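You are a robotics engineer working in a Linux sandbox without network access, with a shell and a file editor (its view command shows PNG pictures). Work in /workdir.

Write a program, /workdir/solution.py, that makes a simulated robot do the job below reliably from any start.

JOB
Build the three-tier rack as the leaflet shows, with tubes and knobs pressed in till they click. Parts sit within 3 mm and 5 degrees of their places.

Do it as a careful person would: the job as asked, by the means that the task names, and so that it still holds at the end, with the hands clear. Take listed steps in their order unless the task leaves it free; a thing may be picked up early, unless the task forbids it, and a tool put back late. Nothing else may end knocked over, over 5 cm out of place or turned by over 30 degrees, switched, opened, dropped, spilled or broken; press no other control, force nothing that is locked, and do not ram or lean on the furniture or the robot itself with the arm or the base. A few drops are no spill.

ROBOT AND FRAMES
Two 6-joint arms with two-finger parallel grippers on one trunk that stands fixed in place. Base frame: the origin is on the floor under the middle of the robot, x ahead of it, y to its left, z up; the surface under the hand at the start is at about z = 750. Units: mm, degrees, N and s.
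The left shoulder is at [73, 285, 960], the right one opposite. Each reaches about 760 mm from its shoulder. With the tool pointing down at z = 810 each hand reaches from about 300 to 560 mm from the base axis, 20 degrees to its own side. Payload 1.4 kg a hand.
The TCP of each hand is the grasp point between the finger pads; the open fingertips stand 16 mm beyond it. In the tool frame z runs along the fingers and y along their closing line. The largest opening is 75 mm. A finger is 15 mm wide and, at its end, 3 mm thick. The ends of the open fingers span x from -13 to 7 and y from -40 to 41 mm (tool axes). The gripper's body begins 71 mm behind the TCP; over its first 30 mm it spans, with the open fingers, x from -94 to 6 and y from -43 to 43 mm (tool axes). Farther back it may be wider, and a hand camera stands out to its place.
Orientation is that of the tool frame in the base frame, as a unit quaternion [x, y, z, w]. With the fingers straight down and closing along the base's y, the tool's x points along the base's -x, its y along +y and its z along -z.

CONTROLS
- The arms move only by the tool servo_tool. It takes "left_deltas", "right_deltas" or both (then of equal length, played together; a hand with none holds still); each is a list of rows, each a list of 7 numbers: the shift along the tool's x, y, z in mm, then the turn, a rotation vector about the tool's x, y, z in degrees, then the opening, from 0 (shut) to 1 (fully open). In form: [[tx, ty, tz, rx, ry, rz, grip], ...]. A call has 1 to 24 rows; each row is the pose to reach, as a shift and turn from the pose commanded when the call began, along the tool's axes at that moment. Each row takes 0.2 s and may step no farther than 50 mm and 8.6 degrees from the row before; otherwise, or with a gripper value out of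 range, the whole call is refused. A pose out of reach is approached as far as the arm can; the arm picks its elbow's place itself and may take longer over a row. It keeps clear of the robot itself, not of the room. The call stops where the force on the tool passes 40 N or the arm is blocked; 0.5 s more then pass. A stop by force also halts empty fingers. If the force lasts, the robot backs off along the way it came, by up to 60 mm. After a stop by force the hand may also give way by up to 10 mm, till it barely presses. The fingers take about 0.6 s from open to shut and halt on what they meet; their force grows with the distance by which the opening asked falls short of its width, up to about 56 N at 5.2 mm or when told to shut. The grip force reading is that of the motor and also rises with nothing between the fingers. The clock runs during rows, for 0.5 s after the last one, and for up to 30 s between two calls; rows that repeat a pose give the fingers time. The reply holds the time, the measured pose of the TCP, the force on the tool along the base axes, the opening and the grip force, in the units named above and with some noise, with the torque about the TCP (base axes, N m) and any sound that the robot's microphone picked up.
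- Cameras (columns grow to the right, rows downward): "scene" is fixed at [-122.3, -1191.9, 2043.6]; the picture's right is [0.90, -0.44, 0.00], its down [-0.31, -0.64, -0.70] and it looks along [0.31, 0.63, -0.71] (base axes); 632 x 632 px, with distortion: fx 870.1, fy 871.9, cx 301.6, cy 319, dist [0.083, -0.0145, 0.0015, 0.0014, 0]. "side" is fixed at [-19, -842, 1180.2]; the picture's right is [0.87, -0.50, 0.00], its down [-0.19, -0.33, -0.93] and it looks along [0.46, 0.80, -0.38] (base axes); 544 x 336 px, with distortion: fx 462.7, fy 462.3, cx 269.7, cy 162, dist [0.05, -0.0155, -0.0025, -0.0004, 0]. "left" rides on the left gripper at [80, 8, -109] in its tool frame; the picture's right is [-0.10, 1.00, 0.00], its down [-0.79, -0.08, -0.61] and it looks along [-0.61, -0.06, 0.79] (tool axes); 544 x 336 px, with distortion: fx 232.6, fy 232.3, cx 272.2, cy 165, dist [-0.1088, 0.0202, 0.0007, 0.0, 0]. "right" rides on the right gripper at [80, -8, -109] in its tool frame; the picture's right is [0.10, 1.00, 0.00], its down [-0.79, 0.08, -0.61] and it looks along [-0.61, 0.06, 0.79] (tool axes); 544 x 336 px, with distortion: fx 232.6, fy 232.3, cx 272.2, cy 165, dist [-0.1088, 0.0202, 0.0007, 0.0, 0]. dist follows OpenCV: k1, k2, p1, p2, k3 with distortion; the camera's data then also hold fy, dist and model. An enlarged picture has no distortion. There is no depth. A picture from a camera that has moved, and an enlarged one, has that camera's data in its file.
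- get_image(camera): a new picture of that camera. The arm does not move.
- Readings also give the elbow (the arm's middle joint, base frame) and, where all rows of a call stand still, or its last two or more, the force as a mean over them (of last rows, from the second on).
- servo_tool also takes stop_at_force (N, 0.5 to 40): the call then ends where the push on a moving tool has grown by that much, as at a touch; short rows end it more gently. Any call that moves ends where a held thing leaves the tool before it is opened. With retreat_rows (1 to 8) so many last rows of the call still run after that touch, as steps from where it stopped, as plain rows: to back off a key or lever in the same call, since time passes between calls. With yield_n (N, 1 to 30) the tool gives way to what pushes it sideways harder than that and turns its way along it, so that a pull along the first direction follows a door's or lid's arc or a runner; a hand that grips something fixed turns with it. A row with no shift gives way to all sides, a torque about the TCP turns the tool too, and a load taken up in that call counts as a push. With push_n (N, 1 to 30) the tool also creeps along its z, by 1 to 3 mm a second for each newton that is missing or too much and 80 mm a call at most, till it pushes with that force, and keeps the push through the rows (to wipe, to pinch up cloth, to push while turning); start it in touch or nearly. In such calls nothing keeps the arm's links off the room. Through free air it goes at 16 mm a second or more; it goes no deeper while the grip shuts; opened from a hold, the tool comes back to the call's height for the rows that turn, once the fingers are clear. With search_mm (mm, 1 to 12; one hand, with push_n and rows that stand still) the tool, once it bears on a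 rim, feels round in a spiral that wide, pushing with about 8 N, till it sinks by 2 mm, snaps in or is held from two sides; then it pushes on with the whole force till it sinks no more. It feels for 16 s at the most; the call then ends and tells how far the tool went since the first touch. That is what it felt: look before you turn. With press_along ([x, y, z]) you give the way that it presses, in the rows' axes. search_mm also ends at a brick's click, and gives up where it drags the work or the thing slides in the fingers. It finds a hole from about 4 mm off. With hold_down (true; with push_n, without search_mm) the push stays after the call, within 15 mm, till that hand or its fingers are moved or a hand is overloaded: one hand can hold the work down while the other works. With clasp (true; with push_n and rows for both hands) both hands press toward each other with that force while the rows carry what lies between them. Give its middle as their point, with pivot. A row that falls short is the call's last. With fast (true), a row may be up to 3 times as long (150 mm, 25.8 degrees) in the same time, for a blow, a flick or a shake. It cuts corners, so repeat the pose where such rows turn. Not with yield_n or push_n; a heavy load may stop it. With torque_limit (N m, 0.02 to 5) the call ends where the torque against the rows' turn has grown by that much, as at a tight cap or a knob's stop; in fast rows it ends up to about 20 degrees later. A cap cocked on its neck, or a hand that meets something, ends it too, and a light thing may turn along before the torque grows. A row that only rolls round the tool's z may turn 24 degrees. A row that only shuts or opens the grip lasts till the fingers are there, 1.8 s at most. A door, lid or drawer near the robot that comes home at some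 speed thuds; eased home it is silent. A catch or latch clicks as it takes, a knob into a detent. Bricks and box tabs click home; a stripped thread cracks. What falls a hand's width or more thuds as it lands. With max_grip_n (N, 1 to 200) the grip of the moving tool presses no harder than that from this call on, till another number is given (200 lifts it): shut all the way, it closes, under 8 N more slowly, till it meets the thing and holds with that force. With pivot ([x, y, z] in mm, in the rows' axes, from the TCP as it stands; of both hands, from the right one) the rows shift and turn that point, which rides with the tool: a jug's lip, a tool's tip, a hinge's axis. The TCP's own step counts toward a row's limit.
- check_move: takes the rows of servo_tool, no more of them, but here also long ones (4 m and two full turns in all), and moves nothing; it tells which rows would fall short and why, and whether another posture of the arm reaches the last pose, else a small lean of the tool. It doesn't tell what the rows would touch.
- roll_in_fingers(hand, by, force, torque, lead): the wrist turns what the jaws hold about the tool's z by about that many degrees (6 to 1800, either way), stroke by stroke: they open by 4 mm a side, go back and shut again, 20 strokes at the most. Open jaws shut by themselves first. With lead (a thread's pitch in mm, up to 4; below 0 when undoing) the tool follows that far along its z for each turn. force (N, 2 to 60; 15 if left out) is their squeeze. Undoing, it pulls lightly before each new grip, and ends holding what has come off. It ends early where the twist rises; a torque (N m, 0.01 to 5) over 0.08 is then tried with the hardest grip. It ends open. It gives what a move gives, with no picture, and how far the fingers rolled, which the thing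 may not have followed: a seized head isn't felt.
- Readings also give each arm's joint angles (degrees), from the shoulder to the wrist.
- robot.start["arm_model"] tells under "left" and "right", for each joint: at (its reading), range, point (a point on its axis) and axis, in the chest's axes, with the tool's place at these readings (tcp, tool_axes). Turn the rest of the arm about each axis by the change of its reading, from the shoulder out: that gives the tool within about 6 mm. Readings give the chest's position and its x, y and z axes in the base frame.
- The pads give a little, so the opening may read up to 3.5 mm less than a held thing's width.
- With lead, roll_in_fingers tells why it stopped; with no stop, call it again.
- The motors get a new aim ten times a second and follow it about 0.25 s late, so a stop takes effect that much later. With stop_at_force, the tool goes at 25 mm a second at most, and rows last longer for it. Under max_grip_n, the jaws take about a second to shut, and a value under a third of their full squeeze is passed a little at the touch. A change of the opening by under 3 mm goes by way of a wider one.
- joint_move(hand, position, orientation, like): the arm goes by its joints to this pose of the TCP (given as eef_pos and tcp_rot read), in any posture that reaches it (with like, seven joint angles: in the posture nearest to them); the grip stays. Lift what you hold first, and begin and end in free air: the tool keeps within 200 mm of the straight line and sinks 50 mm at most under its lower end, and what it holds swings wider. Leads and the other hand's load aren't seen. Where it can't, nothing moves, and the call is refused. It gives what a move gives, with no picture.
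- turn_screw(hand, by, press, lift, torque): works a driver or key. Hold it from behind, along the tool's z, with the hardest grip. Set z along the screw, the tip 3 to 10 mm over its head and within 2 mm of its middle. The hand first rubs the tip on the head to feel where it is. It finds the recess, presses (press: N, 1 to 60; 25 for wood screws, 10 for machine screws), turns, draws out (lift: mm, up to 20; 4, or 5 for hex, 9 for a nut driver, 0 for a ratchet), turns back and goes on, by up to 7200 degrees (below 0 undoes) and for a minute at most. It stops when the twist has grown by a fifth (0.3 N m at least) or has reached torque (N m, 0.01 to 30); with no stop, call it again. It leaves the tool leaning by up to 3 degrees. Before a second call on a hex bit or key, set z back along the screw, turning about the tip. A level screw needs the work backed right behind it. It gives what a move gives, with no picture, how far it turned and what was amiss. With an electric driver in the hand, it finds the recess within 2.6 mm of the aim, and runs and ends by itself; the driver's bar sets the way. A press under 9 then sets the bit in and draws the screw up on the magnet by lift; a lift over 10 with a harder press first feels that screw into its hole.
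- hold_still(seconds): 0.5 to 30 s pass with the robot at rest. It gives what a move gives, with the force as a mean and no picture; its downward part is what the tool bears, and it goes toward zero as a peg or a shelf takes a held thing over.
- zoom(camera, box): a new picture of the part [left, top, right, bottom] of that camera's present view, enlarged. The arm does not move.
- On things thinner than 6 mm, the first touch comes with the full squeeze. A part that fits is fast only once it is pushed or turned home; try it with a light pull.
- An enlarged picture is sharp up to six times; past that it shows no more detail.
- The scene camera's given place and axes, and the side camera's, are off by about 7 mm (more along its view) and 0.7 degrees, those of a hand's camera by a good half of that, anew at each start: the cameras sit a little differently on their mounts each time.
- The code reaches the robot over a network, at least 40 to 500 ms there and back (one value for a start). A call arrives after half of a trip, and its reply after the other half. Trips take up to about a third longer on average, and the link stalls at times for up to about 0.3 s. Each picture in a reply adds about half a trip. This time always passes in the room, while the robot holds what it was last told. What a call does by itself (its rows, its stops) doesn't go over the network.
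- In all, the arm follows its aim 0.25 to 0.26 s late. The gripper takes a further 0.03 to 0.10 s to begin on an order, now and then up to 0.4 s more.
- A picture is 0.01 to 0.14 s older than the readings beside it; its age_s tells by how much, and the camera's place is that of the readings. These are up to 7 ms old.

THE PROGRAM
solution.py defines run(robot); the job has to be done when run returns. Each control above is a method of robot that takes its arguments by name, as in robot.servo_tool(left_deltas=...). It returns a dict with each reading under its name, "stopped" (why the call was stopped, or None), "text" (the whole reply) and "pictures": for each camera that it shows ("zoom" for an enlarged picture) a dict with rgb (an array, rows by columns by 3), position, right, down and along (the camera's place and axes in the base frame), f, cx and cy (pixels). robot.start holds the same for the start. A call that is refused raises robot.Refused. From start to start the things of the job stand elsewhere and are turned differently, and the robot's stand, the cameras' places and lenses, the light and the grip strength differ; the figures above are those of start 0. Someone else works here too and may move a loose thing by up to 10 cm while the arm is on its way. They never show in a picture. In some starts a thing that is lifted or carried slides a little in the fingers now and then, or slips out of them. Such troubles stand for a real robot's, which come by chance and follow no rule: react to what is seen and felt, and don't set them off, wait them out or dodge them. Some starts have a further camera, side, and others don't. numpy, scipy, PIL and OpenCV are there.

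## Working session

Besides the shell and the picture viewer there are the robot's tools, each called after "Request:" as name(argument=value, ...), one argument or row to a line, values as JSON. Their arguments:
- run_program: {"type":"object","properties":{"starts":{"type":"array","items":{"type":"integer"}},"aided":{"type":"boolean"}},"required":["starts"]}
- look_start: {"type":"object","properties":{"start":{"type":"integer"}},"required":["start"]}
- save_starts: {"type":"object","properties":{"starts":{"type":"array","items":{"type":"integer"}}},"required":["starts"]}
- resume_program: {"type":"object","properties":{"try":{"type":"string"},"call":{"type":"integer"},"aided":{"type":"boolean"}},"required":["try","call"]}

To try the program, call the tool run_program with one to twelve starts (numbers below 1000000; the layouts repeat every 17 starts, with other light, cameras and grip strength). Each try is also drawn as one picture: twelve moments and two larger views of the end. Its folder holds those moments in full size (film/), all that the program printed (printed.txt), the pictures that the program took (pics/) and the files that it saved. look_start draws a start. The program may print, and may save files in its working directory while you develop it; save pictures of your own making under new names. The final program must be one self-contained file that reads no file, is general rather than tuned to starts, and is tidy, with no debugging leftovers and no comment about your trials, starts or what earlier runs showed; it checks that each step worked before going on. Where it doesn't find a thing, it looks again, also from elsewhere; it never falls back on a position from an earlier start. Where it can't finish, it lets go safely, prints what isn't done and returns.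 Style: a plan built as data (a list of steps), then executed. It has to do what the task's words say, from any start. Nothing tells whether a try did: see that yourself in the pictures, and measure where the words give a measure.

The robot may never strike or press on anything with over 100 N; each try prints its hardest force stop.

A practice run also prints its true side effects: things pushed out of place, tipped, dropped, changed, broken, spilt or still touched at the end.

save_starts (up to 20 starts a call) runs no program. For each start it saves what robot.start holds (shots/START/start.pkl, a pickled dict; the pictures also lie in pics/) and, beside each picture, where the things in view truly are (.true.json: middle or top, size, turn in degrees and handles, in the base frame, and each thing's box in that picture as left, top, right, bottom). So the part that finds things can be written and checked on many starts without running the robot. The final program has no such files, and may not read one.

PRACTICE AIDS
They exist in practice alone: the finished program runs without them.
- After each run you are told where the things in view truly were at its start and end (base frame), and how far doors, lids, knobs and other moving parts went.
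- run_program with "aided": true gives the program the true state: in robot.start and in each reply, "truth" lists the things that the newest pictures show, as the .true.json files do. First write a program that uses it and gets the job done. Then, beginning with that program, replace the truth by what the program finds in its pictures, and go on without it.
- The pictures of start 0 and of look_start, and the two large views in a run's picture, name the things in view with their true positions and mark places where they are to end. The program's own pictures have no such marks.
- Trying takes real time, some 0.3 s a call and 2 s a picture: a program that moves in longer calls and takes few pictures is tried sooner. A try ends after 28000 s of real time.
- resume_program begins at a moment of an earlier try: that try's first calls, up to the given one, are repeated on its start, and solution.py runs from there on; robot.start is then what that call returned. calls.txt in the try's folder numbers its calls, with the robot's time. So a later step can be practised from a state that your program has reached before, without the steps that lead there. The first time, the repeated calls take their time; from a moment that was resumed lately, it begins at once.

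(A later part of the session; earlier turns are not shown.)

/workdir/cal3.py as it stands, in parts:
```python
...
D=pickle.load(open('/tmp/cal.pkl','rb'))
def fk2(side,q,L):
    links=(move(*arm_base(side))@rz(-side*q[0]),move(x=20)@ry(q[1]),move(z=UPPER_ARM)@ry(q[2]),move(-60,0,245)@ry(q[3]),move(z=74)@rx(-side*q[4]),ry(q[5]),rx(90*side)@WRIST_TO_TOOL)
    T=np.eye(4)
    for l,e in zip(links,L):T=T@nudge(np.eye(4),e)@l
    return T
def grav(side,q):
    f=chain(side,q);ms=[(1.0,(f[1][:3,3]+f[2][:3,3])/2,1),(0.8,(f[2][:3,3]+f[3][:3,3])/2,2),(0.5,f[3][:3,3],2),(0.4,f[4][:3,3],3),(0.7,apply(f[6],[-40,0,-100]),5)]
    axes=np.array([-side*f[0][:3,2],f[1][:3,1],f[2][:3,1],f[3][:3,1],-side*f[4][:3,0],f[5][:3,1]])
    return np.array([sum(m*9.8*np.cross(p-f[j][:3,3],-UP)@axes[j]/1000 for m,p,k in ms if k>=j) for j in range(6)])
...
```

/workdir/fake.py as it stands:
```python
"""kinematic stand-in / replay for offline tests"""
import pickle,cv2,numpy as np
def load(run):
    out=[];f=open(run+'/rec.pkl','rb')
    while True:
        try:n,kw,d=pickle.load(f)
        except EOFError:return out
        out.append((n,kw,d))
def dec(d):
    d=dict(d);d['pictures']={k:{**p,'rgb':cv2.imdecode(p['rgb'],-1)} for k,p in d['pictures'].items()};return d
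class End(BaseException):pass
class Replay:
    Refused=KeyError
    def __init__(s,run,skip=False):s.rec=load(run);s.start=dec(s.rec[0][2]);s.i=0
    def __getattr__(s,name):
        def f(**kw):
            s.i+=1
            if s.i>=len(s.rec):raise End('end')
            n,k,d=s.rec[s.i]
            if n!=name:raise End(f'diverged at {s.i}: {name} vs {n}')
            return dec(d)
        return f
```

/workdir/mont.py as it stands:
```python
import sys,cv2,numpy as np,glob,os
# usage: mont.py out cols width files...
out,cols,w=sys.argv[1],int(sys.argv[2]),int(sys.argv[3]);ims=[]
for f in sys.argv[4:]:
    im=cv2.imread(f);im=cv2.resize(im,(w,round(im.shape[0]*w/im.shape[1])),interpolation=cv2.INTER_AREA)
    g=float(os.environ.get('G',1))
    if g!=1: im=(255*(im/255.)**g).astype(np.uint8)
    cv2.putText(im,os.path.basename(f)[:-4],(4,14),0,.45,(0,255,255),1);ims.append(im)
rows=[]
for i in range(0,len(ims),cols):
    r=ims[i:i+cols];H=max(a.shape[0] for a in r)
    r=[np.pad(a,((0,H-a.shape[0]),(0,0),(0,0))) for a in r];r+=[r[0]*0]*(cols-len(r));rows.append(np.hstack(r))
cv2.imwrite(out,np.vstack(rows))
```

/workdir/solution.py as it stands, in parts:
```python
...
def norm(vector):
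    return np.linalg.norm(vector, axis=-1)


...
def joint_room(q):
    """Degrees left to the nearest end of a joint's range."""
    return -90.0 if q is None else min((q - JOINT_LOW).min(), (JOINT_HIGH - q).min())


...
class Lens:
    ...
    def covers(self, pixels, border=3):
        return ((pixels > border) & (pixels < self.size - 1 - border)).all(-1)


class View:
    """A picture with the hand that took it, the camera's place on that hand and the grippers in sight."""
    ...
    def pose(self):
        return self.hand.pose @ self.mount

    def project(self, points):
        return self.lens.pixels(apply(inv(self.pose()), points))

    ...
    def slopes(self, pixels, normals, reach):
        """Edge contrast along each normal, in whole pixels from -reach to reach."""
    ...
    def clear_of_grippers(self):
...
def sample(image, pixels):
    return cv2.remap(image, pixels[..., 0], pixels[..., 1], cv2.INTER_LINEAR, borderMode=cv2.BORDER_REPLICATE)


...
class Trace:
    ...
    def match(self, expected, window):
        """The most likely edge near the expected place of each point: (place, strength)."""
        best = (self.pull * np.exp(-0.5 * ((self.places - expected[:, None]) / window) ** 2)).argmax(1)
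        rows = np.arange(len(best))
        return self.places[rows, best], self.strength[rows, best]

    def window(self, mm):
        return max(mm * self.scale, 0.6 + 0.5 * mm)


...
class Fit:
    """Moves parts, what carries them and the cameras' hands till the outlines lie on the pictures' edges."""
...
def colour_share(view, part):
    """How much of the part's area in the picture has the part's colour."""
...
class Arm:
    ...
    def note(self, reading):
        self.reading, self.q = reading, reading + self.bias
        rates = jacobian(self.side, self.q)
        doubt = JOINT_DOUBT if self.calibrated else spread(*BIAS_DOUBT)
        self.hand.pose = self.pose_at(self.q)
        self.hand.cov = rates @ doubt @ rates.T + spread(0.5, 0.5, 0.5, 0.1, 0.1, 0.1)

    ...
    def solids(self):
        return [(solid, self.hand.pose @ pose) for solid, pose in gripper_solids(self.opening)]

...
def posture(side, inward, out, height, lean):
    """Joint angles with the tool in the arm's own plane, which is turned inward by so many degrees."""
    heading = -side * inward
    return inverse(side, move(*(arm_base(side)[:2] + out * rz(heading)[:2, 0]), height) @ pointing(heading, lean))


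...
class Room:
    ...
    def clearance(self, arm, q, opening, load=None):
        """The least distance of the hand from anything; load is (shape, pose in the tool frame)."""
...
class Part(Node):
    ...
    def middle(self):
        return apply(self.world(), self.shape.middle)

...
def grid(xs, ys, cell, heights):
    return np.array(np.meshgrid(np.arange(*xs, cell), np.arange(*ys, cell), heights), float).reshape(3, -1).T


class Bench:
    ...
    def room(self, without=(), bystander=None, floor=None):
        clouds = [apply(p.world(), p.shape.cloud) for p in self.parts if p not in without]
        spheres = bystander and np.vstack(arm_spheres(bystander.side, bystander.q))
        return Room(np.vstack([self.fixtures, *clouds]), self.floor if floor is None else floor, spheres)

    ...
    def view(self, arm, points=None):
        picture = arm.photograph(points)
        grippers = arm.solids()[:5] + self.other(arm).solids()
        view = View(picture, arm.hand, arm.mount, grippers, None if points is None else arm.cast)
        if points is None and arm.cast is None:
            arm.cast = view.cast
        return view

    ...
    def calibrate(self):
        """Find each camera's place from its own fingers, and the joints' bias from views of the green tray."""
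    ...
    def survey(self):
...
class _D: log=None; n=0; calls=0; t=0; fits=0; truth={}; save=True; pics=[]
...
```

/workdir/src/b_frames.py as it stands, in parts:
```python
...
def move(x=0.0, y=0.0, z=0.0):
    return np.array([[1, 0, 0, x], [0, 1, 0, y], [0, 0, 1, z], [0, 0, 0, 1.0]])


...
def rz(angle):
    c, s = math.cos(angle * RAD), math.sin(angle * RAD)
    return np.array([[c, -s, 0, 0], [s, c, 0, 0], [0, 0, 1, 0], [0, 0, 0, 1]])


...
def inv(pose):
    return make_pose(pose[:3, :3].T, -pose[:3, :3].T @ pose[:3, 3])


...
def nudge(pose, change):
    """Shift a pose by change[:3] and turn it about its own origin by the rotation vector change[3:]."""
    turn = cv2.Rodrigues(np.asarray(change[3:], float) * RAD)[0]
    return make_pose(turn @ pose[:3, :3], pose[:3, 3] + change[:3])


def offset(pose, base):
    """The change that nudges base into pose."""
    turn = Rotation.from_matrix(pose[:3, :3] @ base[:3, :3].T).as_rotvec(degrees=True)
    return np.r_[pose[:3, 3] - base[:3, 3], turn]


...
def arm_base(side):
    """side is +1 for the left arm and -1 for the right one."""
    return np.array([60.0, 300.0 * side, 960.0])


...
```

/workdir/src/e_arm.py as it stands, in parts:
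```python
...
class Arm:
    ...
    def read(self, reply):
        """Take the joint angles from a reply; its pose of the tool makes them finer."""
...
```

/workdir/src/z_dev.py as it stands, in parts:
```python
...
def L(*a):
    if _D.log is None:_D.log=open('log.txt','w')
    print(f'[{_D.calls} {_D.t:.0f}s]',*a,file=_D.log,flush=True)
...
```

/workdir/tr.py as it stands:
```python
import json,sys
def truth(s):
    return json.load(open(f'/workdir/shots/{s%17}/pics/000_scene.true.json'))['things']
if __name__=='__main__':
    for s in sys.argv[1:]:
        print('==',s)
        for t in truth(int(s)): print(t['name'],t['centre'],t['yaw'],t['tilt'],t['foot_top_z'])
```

```bash
cd /workdir && cat > cal4.py <<'E'
exec(open('/workdir/cal3.py').read().split("cands=")[0])
cands={'none':0,'gain':6,'grav':3,'len':2,'way':6,'q1way':1,'scale':1,'linkrot':12,'linkpos':12}
tot={k:0 for k in cands}
for s,(views,T) in D.items():
    for side in (1,-1):
        V=[v for v in views if v[0]==side];G=[grav(side,v[1]) for v in V]
        Wy=[np.sign(V[i][1]-V[i-1][1]) if i else np.zeros(6) for i in range(len(V))]
        print('== start',s,side)
        for name,n in cands.items():
            def res(x):
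                r=[];y=x[18:]
                for (_,q,_,c,m,m0),g,w in zip(V,G,Wy):
                    M=nudge(m,x[6:12]);L=np.zeros((7,6));qq=q+x[:6];c=c.copy()
                    if name=='gain':qq=qq+y*(q-np.mean([v[1] for v in V],0))/100
                    if name=='grav':qq[1:4]+=y*g[1:4]/10
                    if name=='len':L[2,2],L[3,2]=y
                    if name=='way':qq=qq+y*w/3
                    if name=='q1way':qq[0]+=y[0]*w[0]
                    if name=='scale':c[:3,3]*=1+y[0]/100
                    if name=='linkrot':L[1:5,3:]=y.reshape(4,3)/5
                    if name=='linkpos':L[1:5,:3]=y.reshape(4,3)
                    B=move(*arm_base(side))
                    W=nudge(B,np.r_[x[12:17],0])@inv(B)@fk2(side,qq,L)@M@c
                    Tt=(T if W[:3,0]@T[:3,0]>0 else T@rz(180))@rz(x[17])
                    r+=list(offset(W,Tt)/[1,1,1,.2,.2,.2])
                return np.r_[r,x[:6]/5,x[6:9]/1,x[9:12]/.4,x[12:15]/3,x[15:17]/.7,x[17]/.3,y/10]
            o=least_squares(res,np.zeros(18+n));tot[name]+=o.cost
            print(f'{name:8s} {o.cost:5.1f}',o.x[:6],o.x[12:18],o.x[18:] if n<12 else '', o.x[6:12] if n==0 else '')
print(tot)
E
python3 cal4.py
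```

```text
== start 0 1
none       7.3 [ 0.01  0.45  0.24 -0.61  0.36  1.47] [-1.80  1.04  0.49  0.00 -0.43 -0.03] [] [ 0.55 -0.43  0.03 -0.03  0.16  0.15]
gain       6.5 [ 0.01  0.31  0.31 -0.51  0.36  1.47] [-1.07  0.45 -0.27 -0.02 -0.47 -0.03] [-0.55  0.11 -0.29 -0.45 -0.22 -0.06] 
grav       6.9 [ 0.01 -0.23 -0.09 -0.54  0.36  1.47] [-0.98  0.38 -0.44  0.02 -0.41 -0.03] [ 0.46  0.86  1.41] 
len        6.7 [ 0.01  0.38  0.39 -0.70  0.36  1.47] [-0.23 -0.23  0.30  0.00 -0.43 -0.03] [-0.08 -1.68] 
way        4.0 [ 0.04  0.59  0.14 -0.70  0.26  1.56] [-1.95  1.22  1.01  0.15 -0.49 -0.03] [-0.57  0.06  0.36  0.41 -0.20 -0.27] 
q1way      4.5 [ 0.06  0.48  0.15 -0.67  0.28  1.52] [-1.81  1.23  0.85  0.15 -0.40 -0.02] [-0.13] 
scale      7.3 [ 0.01  0.45  0.24 -0.61  0.36  1.47] [-1.78  1.03  0.45  0.00 -0.43 -0.03] [-0.02] 
linkrot    4.0 [-0.06  0.40  0.21 -0.52 -0.59  1.29] [-2.09  0.64  0.47  0.02 -0.44 -0.08]  
linkpos    6.1 [ 0.06  0.02  0.51 -0.44  0.37  1.49] [-0.46 -0.23 -0.02 -0.01 -0.44 -0.05]  
== start 0 -1
none       8.1 [-1.39  0.44  0.56  1.03 -3.43 -0.71] [ 4.88 -2.01  0.56 -0.59 -0.50 -0.36] [] [ 0.33 -0.39 -0.07 -0.39  0.17  0.13]
gain       7.6 [-1.39  0.68  0.05  1.15 -3.43 -0.70] [ 3.63 -2.74  0.45 -0.63 -0.43 -0.36] [-0.34  0.20  0.55  0.35  0.18 -0.26] 
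grav       8.1 [-1.39  0.65  0.45  1.05 -3.43 -0.71] [ 4.51 -2.23  0.68 -0.58 -0.52 -0.36] [-0.11 -0.01  0.11] 
len        7.9 [-1.39  0.45  0.50  1.13 -3.43 -0.71] [ 4.05 -2.48  0.20 -0.57 -0.53 -0.36] [ 0.51  0.82] 
way        7.4 [-1.38  0.64  0.46  0.99 -3.45 -0.70] [ 4.49 -2.02  0.72 -0.59 -0.57 -0.34] [-0.35 -0.03  0.13  0.08 -0.24 -0.29] 
q1way      7.8 [-1.37  0.42  0.51  1.04 -3.47 -0.70] [ 4.87 -2.06  0.57 -0.67 -0.44 -0.36] [-0.05] 
scale      8.1 [-1.39  0.45  0.56  1.04 -3.43 -0.71] [ 4.97 -1.96  0.42 -0.59 -0.51 -0.36] [-0.08] 
linkrot    5.9 [-0.10  0.40  0.49  0.87 -2.34 -0.72] [ 4.26 -1.01  0.63 -0.69 -0.56 -0.26]  
linkpos    6.9 [-1.15  0.24  0.85  0.99 -3.52 -0.62] [ 3.38 -1.75  0.04 -0.64 -0.58 -0.28]  
== start 1 1
none      12.6 [-0.86  0.57  0.85  1.55 -0.34  2.88] [ 6.40 -2.03  1.41  0.29 -0.60  0.09] [] [ 1.21 -0.08  0.28  0.00 -0.07  0.03]
gain      10.1 [-0.85  0.77  0.07  1.85 -0.33  2.88] [ 4.87 -1.34  0.54  0.38 -0.39  0.08] [-1.06  0.31  0.62  0.50  0.14 -0.32] 
grav      12.5 [-0.86  0.59  1.98  1.54 -0.34  2.87] [ 6.49 -2.09  1.20  0.29 -0.59  0.08] [-0.07 -2.21  1.95] 
len       12.4 [-0.85  0.55  0.79  1.63 -0.34  2.88] [ 6.35 -1.98  0.61  0.29 -0.59  0.09] [ 0.75 -0.10] 
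way        6.9 [-0.85  0.45  0.64  1.61 -0.40  2.92] [ 5.54 -1.56  0.81  0.52 -0.40  0.09] [-0.67 -0.31 -0.23 -0.05 -0.12 -0.38] 
q1way      7.7 [-0.84  0.43  0.61  1.67 -0.39  2.89] [ 5.91 -1.66  0.76  0.49 -0.35  0.09] [-0.18] 
scale     12.6 [-0.86  0.57  0.85  1.55 -0.34  2.88] [ 6.37 -2.01  1.47  0.29 -0.60  0.09] [ 0.04] 
linkrot   10.4 [-0.08  0.48  0.81  1.33  0.09  2.85] [ 6.45 -2.48  1.29  0.47 -0.63  0.06]  
linkpos   11.6 [-0.79  0.01  1.49  1.50 -0.36  2.92] [ 5.89 -2.09  0.17  0.30 -0.63  0.06]  
== start 1 -1
none       6.9 [-0.64  0.04  0.12 -1.37 -2.48  1.01] [-4.90 -4.71 -0.16 -0.35 -0.42  0.03] [] [ 0.58 -0.14 -0.02 -0.01 -0.02  0.04]
gain       4.8 [-0.65 -0.40  0.41 -1.10 -2.46  0.99] [-3.26 -2.92 -2.00 -0.25 -0.51  0.04] [-0.31  0.86 -0.08 -0.52 -0.26  0.01] 
grav       5.1 [-0.66 -1.18  0.94 -1.35 -2.46  0.97] [-3.33 -2.93 -1.73 -0.34 -0.41  0.04] [ 0.76 -0.81  3.54] 
len        4.9 [-0.66 -0.05  0.32 -1.53 -2.52  1.00] [-2.41 -2.15 -0.83 -0.39 -0.42  0.03] [ 0.09 -3.34] 
way        5.8 [-0.65  0.14  0.14 -1.46 -2.56  0.98] [-4.96 -4.44  0.09 -0.38 -0.52  0.05] [-0.37  0.01  0.03  0.04 -0.20 -0.13] 
q1way      6.0 [-0.63  0.05  0.08 -1.42 -2.56  1.01] [-4.93 -4.72  0.06 -0.46 -0.43  0.03] [-0.08] 
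scale      6.7 [-0.63  0.05  0.06 -1.32 -2.47  1.00] [-4.64 -4.42 -0.85 -0.34 -0.41  0.03] [-0.36] 
linkrot    6.5 [-0.03 -0.02  0.14 -1.22 -1.78  1.08] [-4.92 -4.66 -0.07 -0.44 -0.45  0.03]  
linkpos    3.4 [-0.64  0.61 -0.85 -1.03 -2.41  0.97] [-1.85 -1.42 -0.19 -0.30 -0.35  0.04]  
== start 5 1
none      20.0 [ 0.26  1.09  0.30  2.92  1.17 -3.72] [10.92 -2.36 -0.57  0.08 -0.73  0.35] [] [ 0.86  0.56  0.61  0.32  0.14 -0.16]
gain      10.9 [ 0.06  2.08 -2.15  3.48  1.20 -4.02] [ 4.26  0.62 -0.93  0.49  0.05  0.22] [-1.57 -0.39  1.63  1.62  1.67 -0.34] 
grav      17.8 [ 0.09  2.22 -0.21  3.05  1.07 -3.93] [ 8.84 -1.77 -0.32  0.06 -0.93  0.29] [-0.71 -0.15  0.05] 
len       19.5 [ 0.24  1.17  0.25  2.98  1.14 -3.73] [ 9.61 -1.36 -0.23  0.05 -0.82  0.35] [ 0.23  1.67] 
way       11.4 [ 0.16  1.54 -0.99  3.54  1.15 -3.86] [ 7.68 -1.00 -2.01  0.32 -0.45  0.28] [-0.78 -0.72 -0.28 -0.39 -0.01 -0.36] 
q1way     15.3 [ 0.37  0.95 -0.13  3.15  1.27 -3.67] [10.25 -1.69 -1.29  0.28 -0.30  0.36] [-0.20] 
scale     20.0 [ 0.26  1.08  0.32  2.90  1.18 -3.72] [10.90 -2.29 -0.27  0.09 -0.72  0.35] [ 0.17] 
linkrot   16.7 [ 0.30  0.89 -0.16  2.74  0.80 -3.36] [10.30 -1.76 -1.24 -0.09 -0.69  0.36]  
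linkpos   18.7 [ 0.45  1.48  0.37  2.47  1.09 -3.63] [ 9.07 -2.51  0.13  0.12 -0.79  0.26]  
== start 5 -1
none       6.7 [-0.66 -0.16  0.91  0.78 -0.33  3.71] [ 2.80 -1.45  1.73 -0.23 -0.17 -0.25] [] [ 0.06 -0.19 -0.25 -0.20  0.31  0.09]
gain       5.7 [-0.73 -0.08  0.21  1.36 -0.42  3.65] [ 2.25 -1.68  0.09 -0.33 -0.17 -0.23] [-0.50  1.03  0.81  0.17 -0.06 -0.07] 
grav       5.9 [-0.64 -0.83 -0.75  0.97 -0.25  3.68] [ 3.19 -0.92  0.74 -0.20 -0.10 -0.24] [ 0.65  2.99  2.45] 
len        6.1 [-0.65 -0.18  0.84  0.90 -0.30  3.66] [ 2.52 -1.56  0.06 -0.19 -0.15 -0.24] [ 1.80 -0.09] 
way        5.3 [-0.69  0.08  0.57  0.92 -0.39  3.65] [ 2.14 -1.68  1.58 -0.29 -0.21 -0.22] [-0.40  0.22  0.49  0.26 -0.22 -0.08] 
q1way      5.8 [-0.65 -0.21  0.79  0.82 -0.41  3.72] [ 2.73 -1.54  1.62 -0.40 -0.12 -0.25] [-0.08] 
scale      6.5 [-0.65 -0.14  0.92  0.78 -0.33  3.70] [ 2.97 -1.14  1.32 -0.21 -0.19 -0.24] [-0.31] 
linkrot    5.6 [ 0.01  0.01  0.78  0.72 -0.07  3.58] [ 2.49 -0.68  1.48 -0.34 -0.21 -0.19]  
linkpos    5.6 [-0.51  0.36  0.17  0.98 -0.29  3.72] [ 2.24 -0.81 -0.16 -0.20 -0.13 -0.18]  
== start 12 1
none      12.8 [ 1.68  0.80  0.27 -1.43  3.47  1.21] [-2.47  0.64 -1.39 -0.45 -1.16 -0.04] [] [-0.29  0.23 -0.28  0.12  0.34 -0.10]
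gain       7.9 [ 1.76  0.13  0.20 -1.39  3.41  1.38] [-2.32  1.19 -1.25 -0.05 -0.55 -0.01] [ 0.08  0.06 -0.40 -1.17  1.49  0.10] 
grav       9.3 [ 1.77  0.07 -0.66 -1.70  3.50  1.36] [-1.77  0.84  0.42 -0.44 -1.07 -0.01] [ 1.03  2.69  5.64] 
len       11.5 [ 1.71  0.97  0.61 -2.01  3.45  1.27] [-1.61  0.38 -0.68 -0.42 -1.13 -0.03] [ 1.56 -1.75] 
way       10.5 [ 1.65  0.63  0.45 -1.47  3.42  1.14] [-2.06  0.43 -0.62 -0.33 -1.13 -0.04] [ 0.06 -0.12 -0.41 -0.65 -0.02  0.24] 
q1way     12.7 [ 1.68  0.81  0.29 -1.44  3.48  1.21] [-2.46  0.62 -1.35 -0.47 -1.17 -0.04] [ 0.02] 
scale     12.8 [ 1.68  0.79  0.31 -1.46  3.47  1.21] [-2.42  0.60 -1.36 -0.44 -1.16 -0.04] [-0.05] 
linkrot   10.9 [ 1.46  0.49  0.27 -1.27  3.71  1.25] [-2.41  0.43 -1.11 -0.52 -1.19 -0.05]  
linkpos    9.7 [ 1.72  0.51  0.40 -1.35  3.48  1.30] [-1.53  0.28 -0.41 -0.43 -1.09 -0.03]  
== start 12 -1
none       8.0 [-0.26  0.38  0.90 -2.18 -1.46 -0.75] [-5.29 -1.32  1.48 -0.29 -1.02  0.34] [] [ 0.23  0.21  0.02 -0.03  0.12 -0.08]
gain       6.1 [-0.27 -0.03  0.81 -1.86 -1.48 -0.71] [-4.72 -0.58 -0.17 -0.45 -0.90  0.32] [-0.60 -0.23 -0.89 -1.23 -0.02 -0.17] 
grav       6.8 [-0.26 -0.39  1.22 -1.92 -1.41 -0.72] [-4.66 -0.45 -0.43 -0.29 -0.96  0.33] [ 0.58 -0.93  5.59] 
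len        6.0 [-0.29  0.23  0.95 -2.18 -1.45 -0.73] [-3.67  1.15 -0.20 -0.37 -0.95  0.32] [ 0.92 -3.08] 
way        5.9 [-0.24  0.30  0.73 -1.92 -1.50 -0.73] [-5.18 -1.25  0.98 -0.35 -0.95  0.33] [-0.29  0.05 -0.40 -0.78 -0.14 -0.05] 
q1way      7.1 [-0.27  0.27  0.81 -2.16 -1.51 -0.76] [-5.46 -1.48  1.52 -0.51 -0.92  0.34] [-0.07] 
scale      8.0 [-0.26  0.39  0.90 -2.18 -1.46 -0.75] [-5.28 -1.28  1.40 -0.28 -1.02  0.34] [-0.05] 
linkrot    7.1 [ 0.41  0.53  0.77 -1.88 -0.22 -0.86] [-4.65 -1.90  1.64 -0.28 -0.99  0.26]  
linkpos    5.0 [-0.60  0.46  0.32 -1.79 -1.34 -0.93] [-2.51  0.55  0.20 -0.33 -0.82  0.21]  
{'none': np.float64(82.42987150322888), 'gain': np.float64(59.629486450458494), 'grav': np.float64(72.26004672276555), 'len': np.float64(74.83486148857104), 'way': np.float64(57.28040950180309), 'q1way': np.float64(66.92391450300495), 'scale': np.float64(81.84651275932148), 'linkrot': np.float64(67.00227986199157), 'linkpos': np.float64(66.95575797178272)}
```

```bash
cd /workdir && G=1 python3 mont.py v/m.png 5 320 runs/010_start12/f0{42,44,55,58,60,66,69,74,95,97,99}.jpg runs/010_start12/f101.jpg runs/010_start1/f0{50,63,72,76,81,83,85,89,95}.jpg runs/010_start1/f1{01,22,26,03}.jpg
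```

```text
(no output)
```

View /workdir/v/m.png

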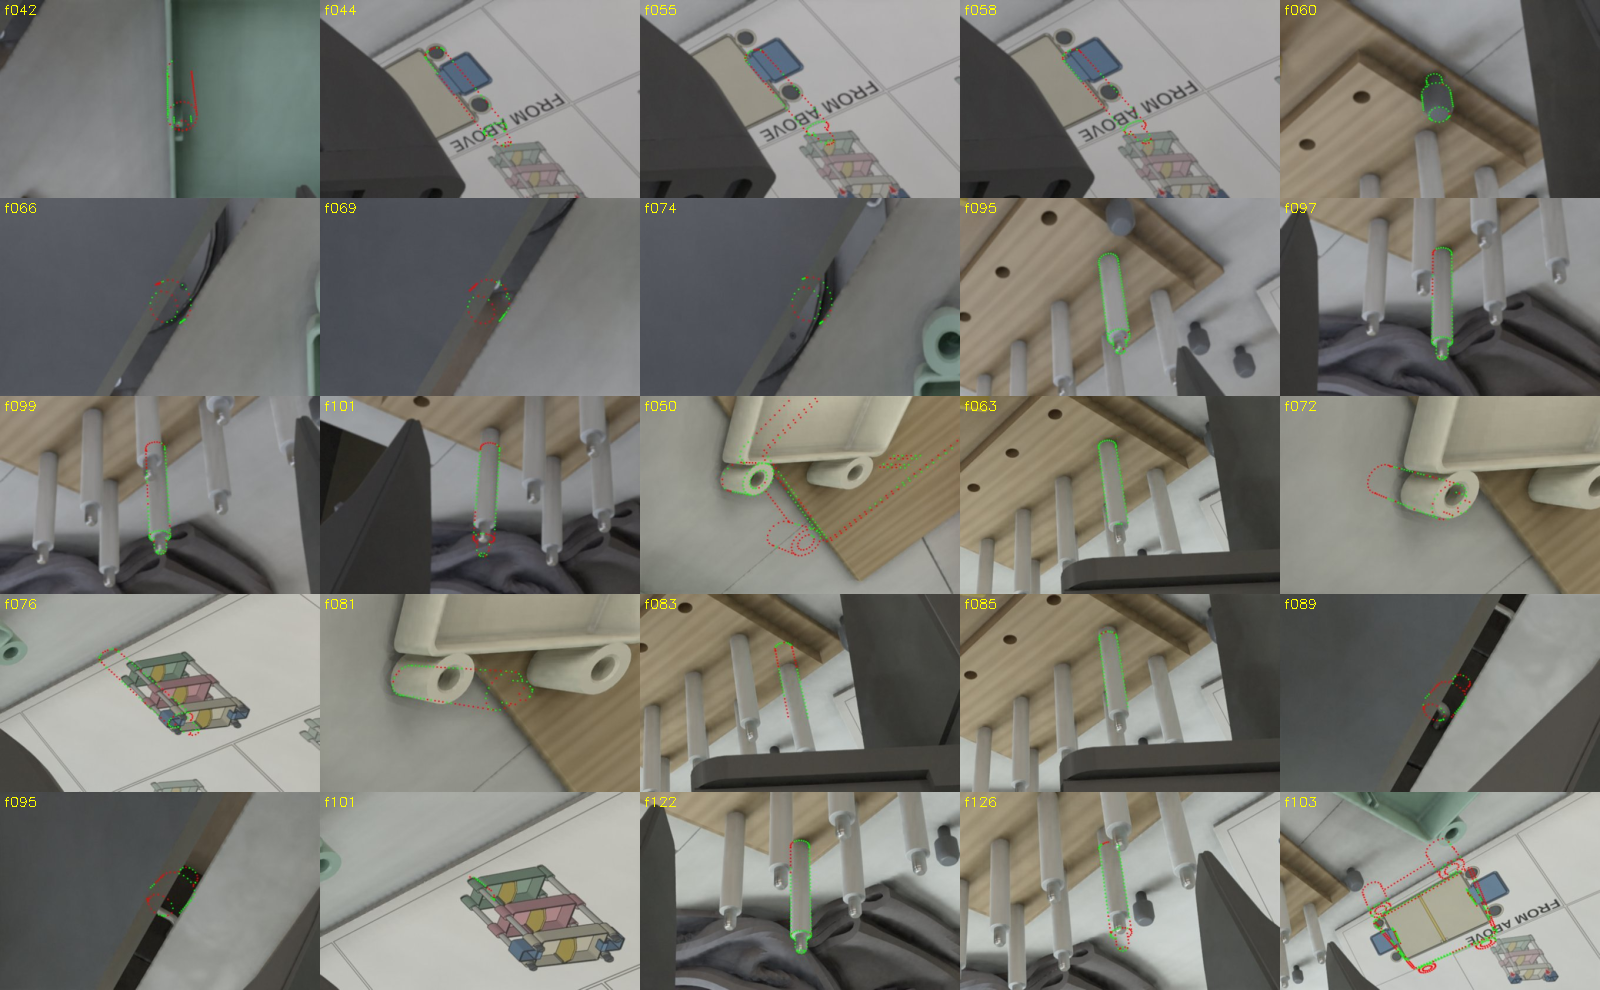

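```bash
cd /workdir && ls runs/010_start12/pics | grep -E "(left|right).png" | tr '\n' ' '; G=0.7 python3 mont.py v/m.png 3 544 $(ls runs/010_start12/pics/*_{left,right}.png | sort | tail -8) runs/010_start12/pics/000_scene.png
```

```text
000_left.png 000_right.png 001_left.png 002_right.png 005_left.png 045_left.png 061_left.png 076_left.png 080_left.png 086_right.png 088_right.png 091_right.png 093_right.png 
```

View /workdir/v/m.png

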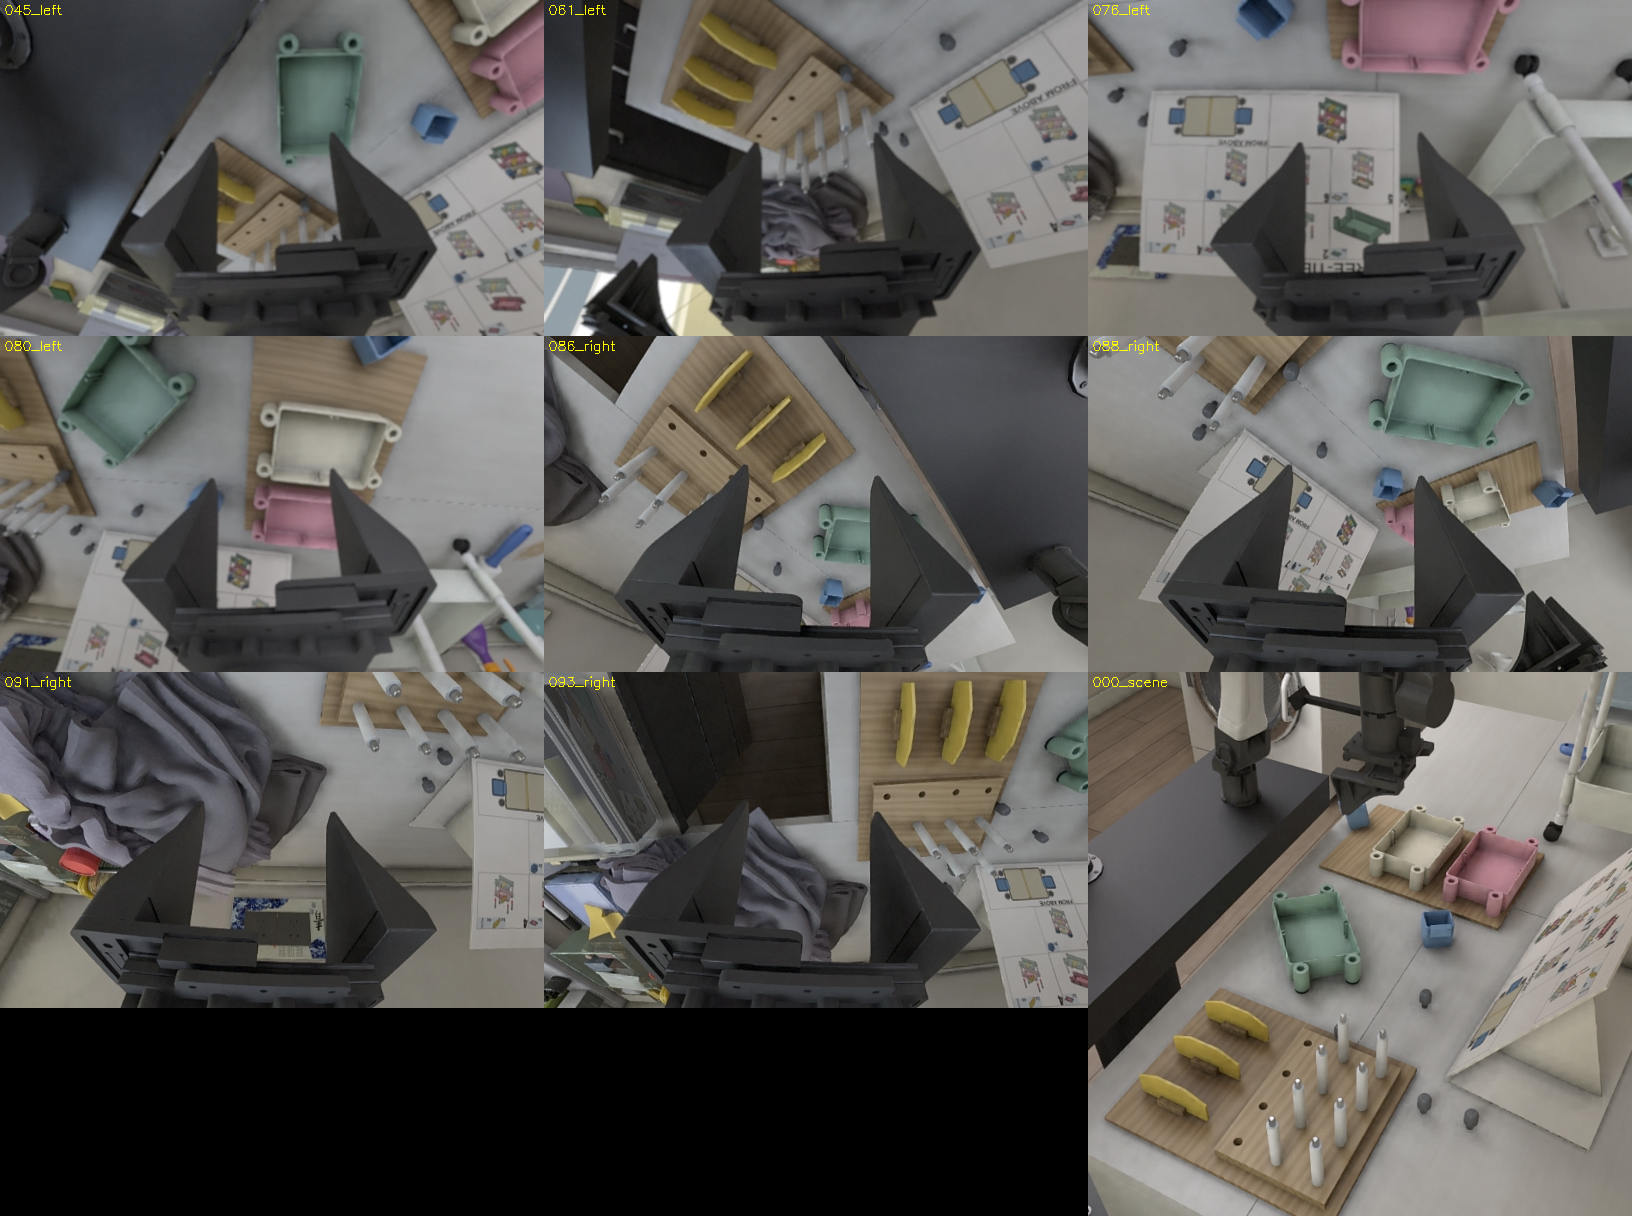

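```bash
cd /workdir && cat > q1.py <<'E'
import sys,pickle,os
from fake import *
from tr import truth
os.chdir('/tmp/w');sys.path.insert(0,'/workdir')
import solution as S
from solution import *
S._D.save=False
rows=[]
of=Fit.__init__
def fi(s,views,parts,scenery=(),rank=0):
    of(s,views,parts,scenery,rank)
    p=parts[0]
    if not hasattr(p,'kind') or not s.traces:return
    t=s.traces[0];e=t.rows@s.step;w=t.window(.6);pl,st=t.match(e,w/2);ok=abs(pl-e)<w
    # absolute contrast
    sl=t.view.slopes(t.pixels+t.normals*e[:,None],t.normals,2).max(1)
    tang=t.normals[:,::-1]*[1,-1]
    sl2=t.view.slopes(t.pixels+t.normals*e[:,None],tang,1).mean(1)
    rows.append((cur,p.kind.name,views[0].lens.distortion is None,s.quality[p],(ok&(st>.5)).mean(),(ok&(st>.7)).mean(),(ok&(st>.4)&(sl>2*sl2)).mean(),(ok&(st>.4)&(sl>3*sl2)).mean(),colour_share(views[0],p),p.middle(),len(pl),S._D.fits))
Fit.__init__=fi
for run in sys.argv[1:]:
    cur=int(run.split('start')[1]);R=Replay('/workdir/'+run);S._D.fits=0
    b=Bench(R)
    try:b.calibrate();b.survey()
    except End as e:print(e)
pickle.dump(rows,open('/tmp/q.pkl','wb'))
E
python3 q1.py runs/010_start{0,1,5,12}; cat > q2.py <<'E'
import pickle,numpy as np
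from tr import truth
rows=pickle.load(open('/tmp/q.pkl','rb'))
for zoom in (True,False):
  for k in ('green tray','pink tray','cream tray','cup','divider','tube','knob'):
    R=[r for r in rows if r[1]==k and r[2]==zoom]
    def true(r):
        T=[t for t in truth(r[0]) if k.split()[0] in t['name']]
        if k=='knob':return r[9][0]>200 and r[3]>.6
        return min(np.linalg.norm(np.array(t['centre'][:2])-r[9][:2]) for t in T)<28
    for lab in (True,False):
        X=np.array([r[3:9] for r in R if true(r)==lab])
        if len(X):print('zoom' if zoom else 'whole',f'{k:10s}',int(lab),f'{len(X):3d}',' | '.join(' '.join(f'{v:.2f}' for v in np.percentile(X[:,j],[0,20,50] if lab else [50,90,100])) for j in range(6)))
E
python3 q2.py
```

```text
Calibrating again: the green tray is not where it was
zoom green tray 1  75 0.24 0.38 0.60 | 0.25 0.42 0.70 | 0.17 0.36 0.57 | 0.20 0.40 0.70 | 0.17 0.39 0.68 | 0.61 0.85 0.91
zoom pink tray  1   4 0.52 0.53 0.56 | 0.59 0.60 0.64 | 0.51 0.54 0.59 | 0.62 0.63 0.65 | 0.61 0.61 0.63 | 0.97 0.97 0.97
zoom cream tray 1   4 0.57 0.60 0.64 | 0.65 0.68 0.71 | 0.58 0.60 0.64 | 0.65 0.68 0.72 | 0.62 0.66 0.70 | 0.76 0.77 0.82
zoom cream tray 0   9 0.35 0.39 0.40 | 0.34 0.40 0.43 | 0.33 0.38 0.39 | 0.26 0.32 0.34 | 0.23 0.29 0.31 | 0.49 0.58 0.63
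zoom cup        1   7 0.66 0.74 0.78 | 0.75 0.86 0.87 | 0.67 0.69 0.80 | 0.77 0.85 0.89 | 0.75 0.83 0.85 | 0.82 0.86 0.89
zoom divider    1  11 0.56 0.62 0.78 | 0.63 0.69 0.89 | 0.61 0.65 0.87 | 0.58 0.68 0.87 | 0.55 0.68 0.82 | 0.79 0.92 0.93
zoom divider    0   5 0.27 0.38 0.45 | 0.26 0.40 0.47 | 0.20 0.35 0.44 | 0.20 0.33 0.39 | 0.17 0.30 0.37 | 0.48 0.64 0.74
zoom tube       1  15 0.51 0.58 0.72 | 0.51 0.64 0.87 | 0.47 0.61 0.72 | 0.46 0.56 0.78 | 0.40 0.53 0.74 | 0.57 0.61 0.86
zoom tube       0  23 0.49 0.62 0.69 | 0.49 0.70 0.77 | 0.43 0.63 0.69 | 0.39 0.64 0.71 | 0.35 0.61 0.69 | 0.48 0.96 0.99
zoom knob       1  11 0.64 0.69 0.79 | 0.71 0.85 0.96 | 0.65 0.73 0.91 | 0.69 0.76 0.93 | 0.56 0.73 0.81 | 0.18 0.37 0.96
zoom knob       0  19 0.43 0.54 0.60 | 0.39 0.65 0.72 | 0.35 0.55 0.67 | 0.32 0.51 0.64 | 0.25 0.38 0.46 | 0.53 0.91 0.96
whole green tray 1   9 0.19 0.33 0.40 | 0.19 0.36 0.46 | 0.13 0.20 0.29 | 0.10 0.41 0.50 | 0.08 0.39 0.47 | 0.82 0.86 0.90
whole green tray 0   4 0.21 0.22 0.22 | 0.21 0.23 0.23 | 0.17 0.17 0.17 | 0.19 0.20 0.20 | 0.16 0.18 0.18 | 0.84 0.94 0.97
whole pink tray  1   7 0.19 0.26 0.43 | 0.20 0.28 0.54 | 0.08 0.20 0.32 | 0.20 0.25 0.52 | 0.16 0.20 0.48 | 0.87 0.91 0.96
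whole pink tray  0   3 0.21 0.21 0.22 | 0.21 0.23 0.24 | 0.16 0.18 0.18 | 0.17 0.20 0.20 | 0.14 0.18 0.19 | 0.64 0.71 0.73
whole cream tray 1   4 0.42 0.44 0.49 | 0.50 0.53 0.58 | 0.31 0.36 0.46 | 0.53 0.55 0.59 | 0.50 0.52 0.56 | 0.68 0.75 0.81
whole cream tray 0  36 0.29 0.38 0.47 | 0.30 0.42 0.51 | 0.27 0.37 0.47 | 0.21 0.33 0.42 | 0.17 0.29 0.40 | 0.39 0.57 0.63
whole cup        1  13 0.20 0.24 0.39 | 0.17 0.26 0.44 | 0.09 0.16 0.25 | 0.17 0.25 0.52 | 0.14 0.21 0.46 | 0.39 0.52 0.83
whole cup        0  46 0.42 0.50 0.58 | 0.43 0.52 0.64 | 0.41 0.52 0.64 | 0.31 0.38 0.48 | 0.26 0.33 0.43 | 0.23 0.34 0.38
whole divider    1  11 0.36 0.44 0.55 | 0.52 0.52 0.66 | 0.16 0.23 0.37 | 0.55 0.55 0.65 | 0.47 0.48 0.58 | 0.81 0.87 0.91
whole divider    0   9 0.31 0.36 0.42 | 0.37 0.41 0.48 | 0.29 0.37 0.39 | 0.29 0.34 0.44 | 0.27 0.32 0.37 | 0.48 0.75 0.79
whole tube       1  13 0.35 0.42 0.50 | 0.38 0.47 0.62 | 0.15 0.26 0.44 | 0.27 0.38 0.56 | 0.24 0.32 0.43 | 0.61 0.77 0.94
whole tube       0  61 0.40 0.51 0.63 | 0.44 0.57 0.78 | 0.34 0.48 0.69 | 0.39 0.54 0.69 | 0.33 0.50 0.61 | 0.13 0.92 0.99
whole knob       1   5 0.75 0.75 0.76 | 0.84 0.85 1.00 | 0.83 0.84 1.00 | 0.74 0.75 0.94 | 0.64 0.65 0.89 | 0.37 0.57 0.93
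whole knob       0  35 0.37 0.47 0.58 | 0.47 0.61 0.74 | 0.35 0.51 0.74 | 0.35 0.57 0.70 | 0.29 0.40 0.57 | 0.65 0.96 0.97
```

```bash
cd /workdir && python3 - <<'E'
import pickle,numpy as np
np.set_printoptions(precision=2,suppress=True,linewidth=200)
rows=pickle.load(open('/tmp/q.pkl','rb'))
for r in rows:
    if r[2] and r[1] in('knob','tube') and r[0] in(0,5) :print(r[0],r[11],r[1],np.array(r[3:9]),r[9].round(0),r[10])
E
G=1 python3 mont.py v/m.png 6 270 $(python3 - <<'E'
import pickle
rows=pickle.load(open('/tmp/q.pkl','rb'))
print(*[f'runs/010_start{r[0]}/f{r[11]:03d}.jpg' for r in rows if r[2] and r[1]=='knob' and r[3]>.5])
E
)
```

```text
0 28 tube [0.57 0.66 0.62 0.64 0.62 0.75] [206. -49. 810.] 56
0 30 tube [0.63 0.71 0.63 0.62 0.56 0.55] [204.  -2. 812.] 78
0 32 tube [0.63 0.75 0.67 0.71 0.69 0.83] [206. -77. 805.] 48
0 34 tube [0.6  0.63 0.6  0.55 0.53 0.37] [203.  25. 811.] 98
0 36 tube [0.33 0.3  0.25 0.22 0.2  0.48] [397. 138. 806.] 97
0 39 tube [0.34 0.38 0.3  0.38 0.35 0.4 ] [412. 127. 823.] 40
0 41 tube [0.49 0.49 0.43 0.39 0.36 0.55] [402. 279. 804.] 88
0 44 tube [0.4  0.44 0.33 0.44 0.33 0.41] [417. 126. 816.] 39
0 47 tube [0.5  0.57 0.54 0.39 0.36 0.99] [638. 118. 814.] 28
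0 50 knob [0.74 0.96 0.96 0.96 0.87 0.78] [205.   1. 770.] 23
0 52 knob [0.64 0.71 0.65 0.69 0.56 0.18] [207.  40. 765.] 52
0 54 knob [0.48 0.5  0.45 0.47 0.35 0.7 ] [598. 363. 769.] 62
0 56 knob [0.69 0.82 0.79 0.76 0.73 0.28] [205.  22. 772.] 33
0 64 tube [0.6  0.68 0.62 0.52 0.49 0.72] [ 562. -340.  812.] 100
0 66 tube [0.57 0.61 0.6  0.59 0.54 0.87] [ 506. -280.  819.] 100
5 39 tube [0.69 0.77 0.69 0.7  0.65 0.71] [199.  81. 803.] 98
5 41 tube [0.54 0.6  0.53 0.5  0.48 0.86] [199.  40. 800.] 98
5 43 tube [0.44 0.37 0.33 0.36 0.3  0.17] [196.  -1. 799.] 98
5 45 tube [0.52 0.52 0.44 0.37 0.34 0.99] [208. -59. 814.] 73
5 47 tube [0.51 0.58 0.56 0.52 0.46 0.99] [211. -85. 812.] 50
5 53 tube [0.46 0.49 0.41 0.36 0.29 0.4 ] [622. 160. 808.] 100
5 55 tube [0.46 0.46 0.36 0.37 0.31 0.48] [367. 251. 814.] 100
5 58 knob [0.86 0.97 0.94 0.93 0.81 0.98] [483. -90. 764.] 69
5 60 knob [0.82 0.94 0.91 0.93 0.88 0.98] [ 312. -105.  767.] 68
5 62 knob [0.67 0.85 0.7  0.76 0.73 0.38] [201.  81. 751.] 33
5 64 knob [0.39 0.64 0.5  0.64 0.43 0.26] [200.  56. 760.] 14
5 66 knob [0.43 0.35 0.35 0.35 0.35 0.53] [154. 107. 748.] 46
5 68 knob [0.6  0.72 0.63 0.54 0.46 0.9 ] [201. 101. 750.] 46
5 72 knob [0.7  0.88 0.73 0.82 0.79 0.37] [201.  81. 751.] 33
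5 75 knob [0.86 0.96 0.96 0.91 0.83 0.98] [482. -88. 765.] 69
5 89 tube [0.82 0.92 0.87 0.86 0.8  0.9 ] [ 562. -330.  809.] 100
5 91 knob [0.89 0.96 0.94 0.94 0.89 0.96] [ 688. -197.  765.] 70
5 93 knob [0.34 0.35 0.32 0.24 0.21 0.9 ] [ 653. -337.  776.] 71
5 95 knob [0.89 0.97 0.94 0.94 0.86 0.96] [ 686. -196.  766.] 70
5 98 knob [0.36 0.39 0.3  0.23 0.19 0.92] [ 676. -342.  776.] 74
5 100 knob [0.45 0.42 0.42 0.33 0.29 0.35] [ 573. -234.  771.] 72
```

View /workdir/v/m.png

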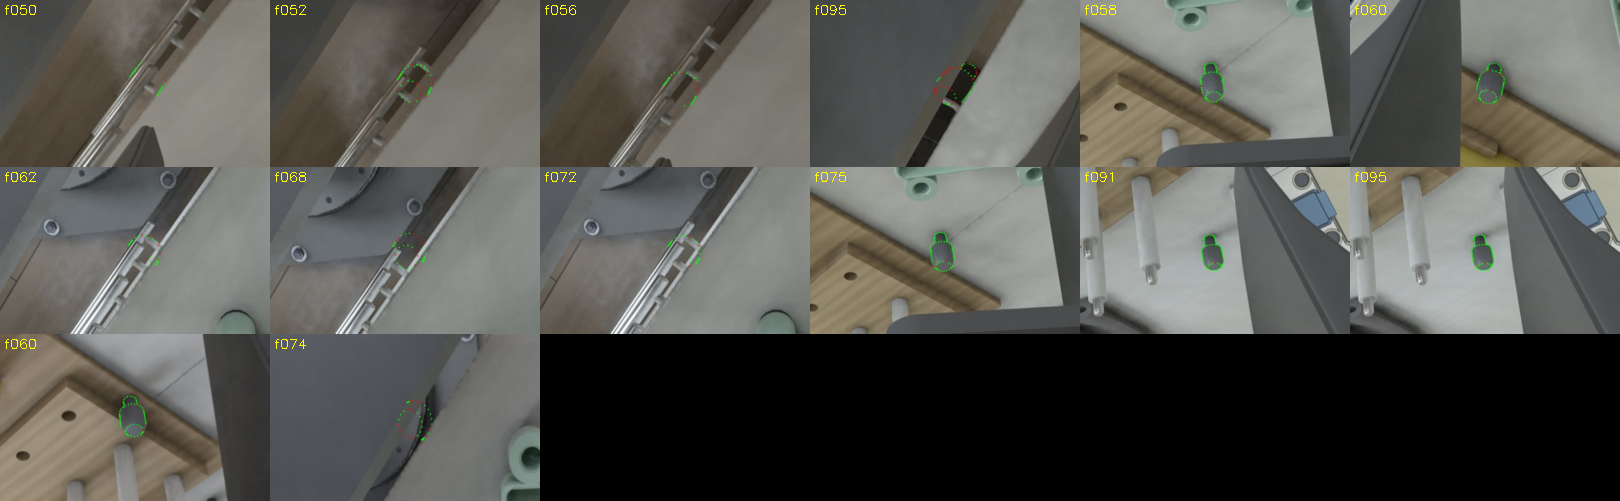

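```bash
cd /workdir && cat > cov1.py <<'E'
import sys,os
from fake import *
os.chdir('/tmp/w');sys.path.insert(0,'/workdir')
from solution import *
R=Replay('/workdir/runs/010_start12');b=Bench(R)
P=grid((150,750),(-560,720),5,[770]);nx,ny=120,256
def cover(arm,spot):
    q=posture(arm.side,*spot);arm.note(q)
    v=View(R.start['pictures'][arm.name],arm.hand,arm.mount,arm.solids()[:5])
    px=v.project(P);ok=v.lens.covers(px,18)&(norm(P[:,:2]-v.pose()[:2,3])<400)
    m=cv2.erode(v.clear_of_grippers(),np.ones((15,15)))
    ok&=sample(m,px[None].astype(np.float32))[0]>.5
    print(spot,q.round(0),joint_room(q).round(0),ok.sum(),b.room().clearance(arm,q,75))
    return ok
S=eval(sys.argv[1])
tot=[sum(cover(a,s).astype(int) for s in S) for a in b.arms]
im=np.zeros((len(P),3),np.uint8);im[:,2]=np.clip(tot[0]*70+(tot[0]>0)*45,0,255);im[:,1]=np.clip(tot[1]*70+(tot[1]>0)*45,0,255)
im=cv2.resize(im.reshape(ny,nx,3).transpose(1,0,2)[::-1,::-1],None,fx=4,fy=4,interpolation=0).copy()
for x in range(200,750,100):cv2.putText(im,str(x),(0,int((750-x)*.8)),0,.4,(255,255,255))
for y in range(-500,720,100):cv2.putText(im,str(y),(int((720-y)*.8),470),0,.4,(255,255,255))
cv2.imwrite('/workdir/v/m.png',im)
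E
python3 cov1.py "[(45,230,985,-5),(35,400,985,6),(-12,410,985,10),(-5,290,985,-2),(-35,200,985,-8)]"
```

```text
(45, 230, 985, -5) [45.  5. 99. 81. 90. -0.] 7.0 5595 40.0
(35, 400, 985, 6) [ 35.  35.  57.  82.  90.   0.] 6.0 7162 40.0
(-12, 410, 985, 10) [-12.  33.  60.  77.  90.   0.] 11.0 6534 40.0
(-5, 290, 985, -2) [-5. 15. 86. 80. 90.  0.] 8.0 7886 40.0
(-35, 200, 985, -8) [-35.   1. 104.  83.  90.  -0.] 5.0 6080 40.0
(45, 230, 985, -5) [45.  5. 99. 81. 90. -0.] 7.0 5589 40.0
(35, 400, 985, 6) [ 35.  35.  57.  82.  90.   0.] 6.0 7165 40.0
(-12, 410, 985, 10) [-12.  33.  60.  77.  90.   0.] 11.0 5106 40.0
(-5, 290, 985, -2) [-5. 15. 86. 80. 90.  0.] 8.0 6577 40.0
(-35, 200, 985, -8) [-35.   1. 104.  83.  90.  -0.] 5.0 5266 40.0
```

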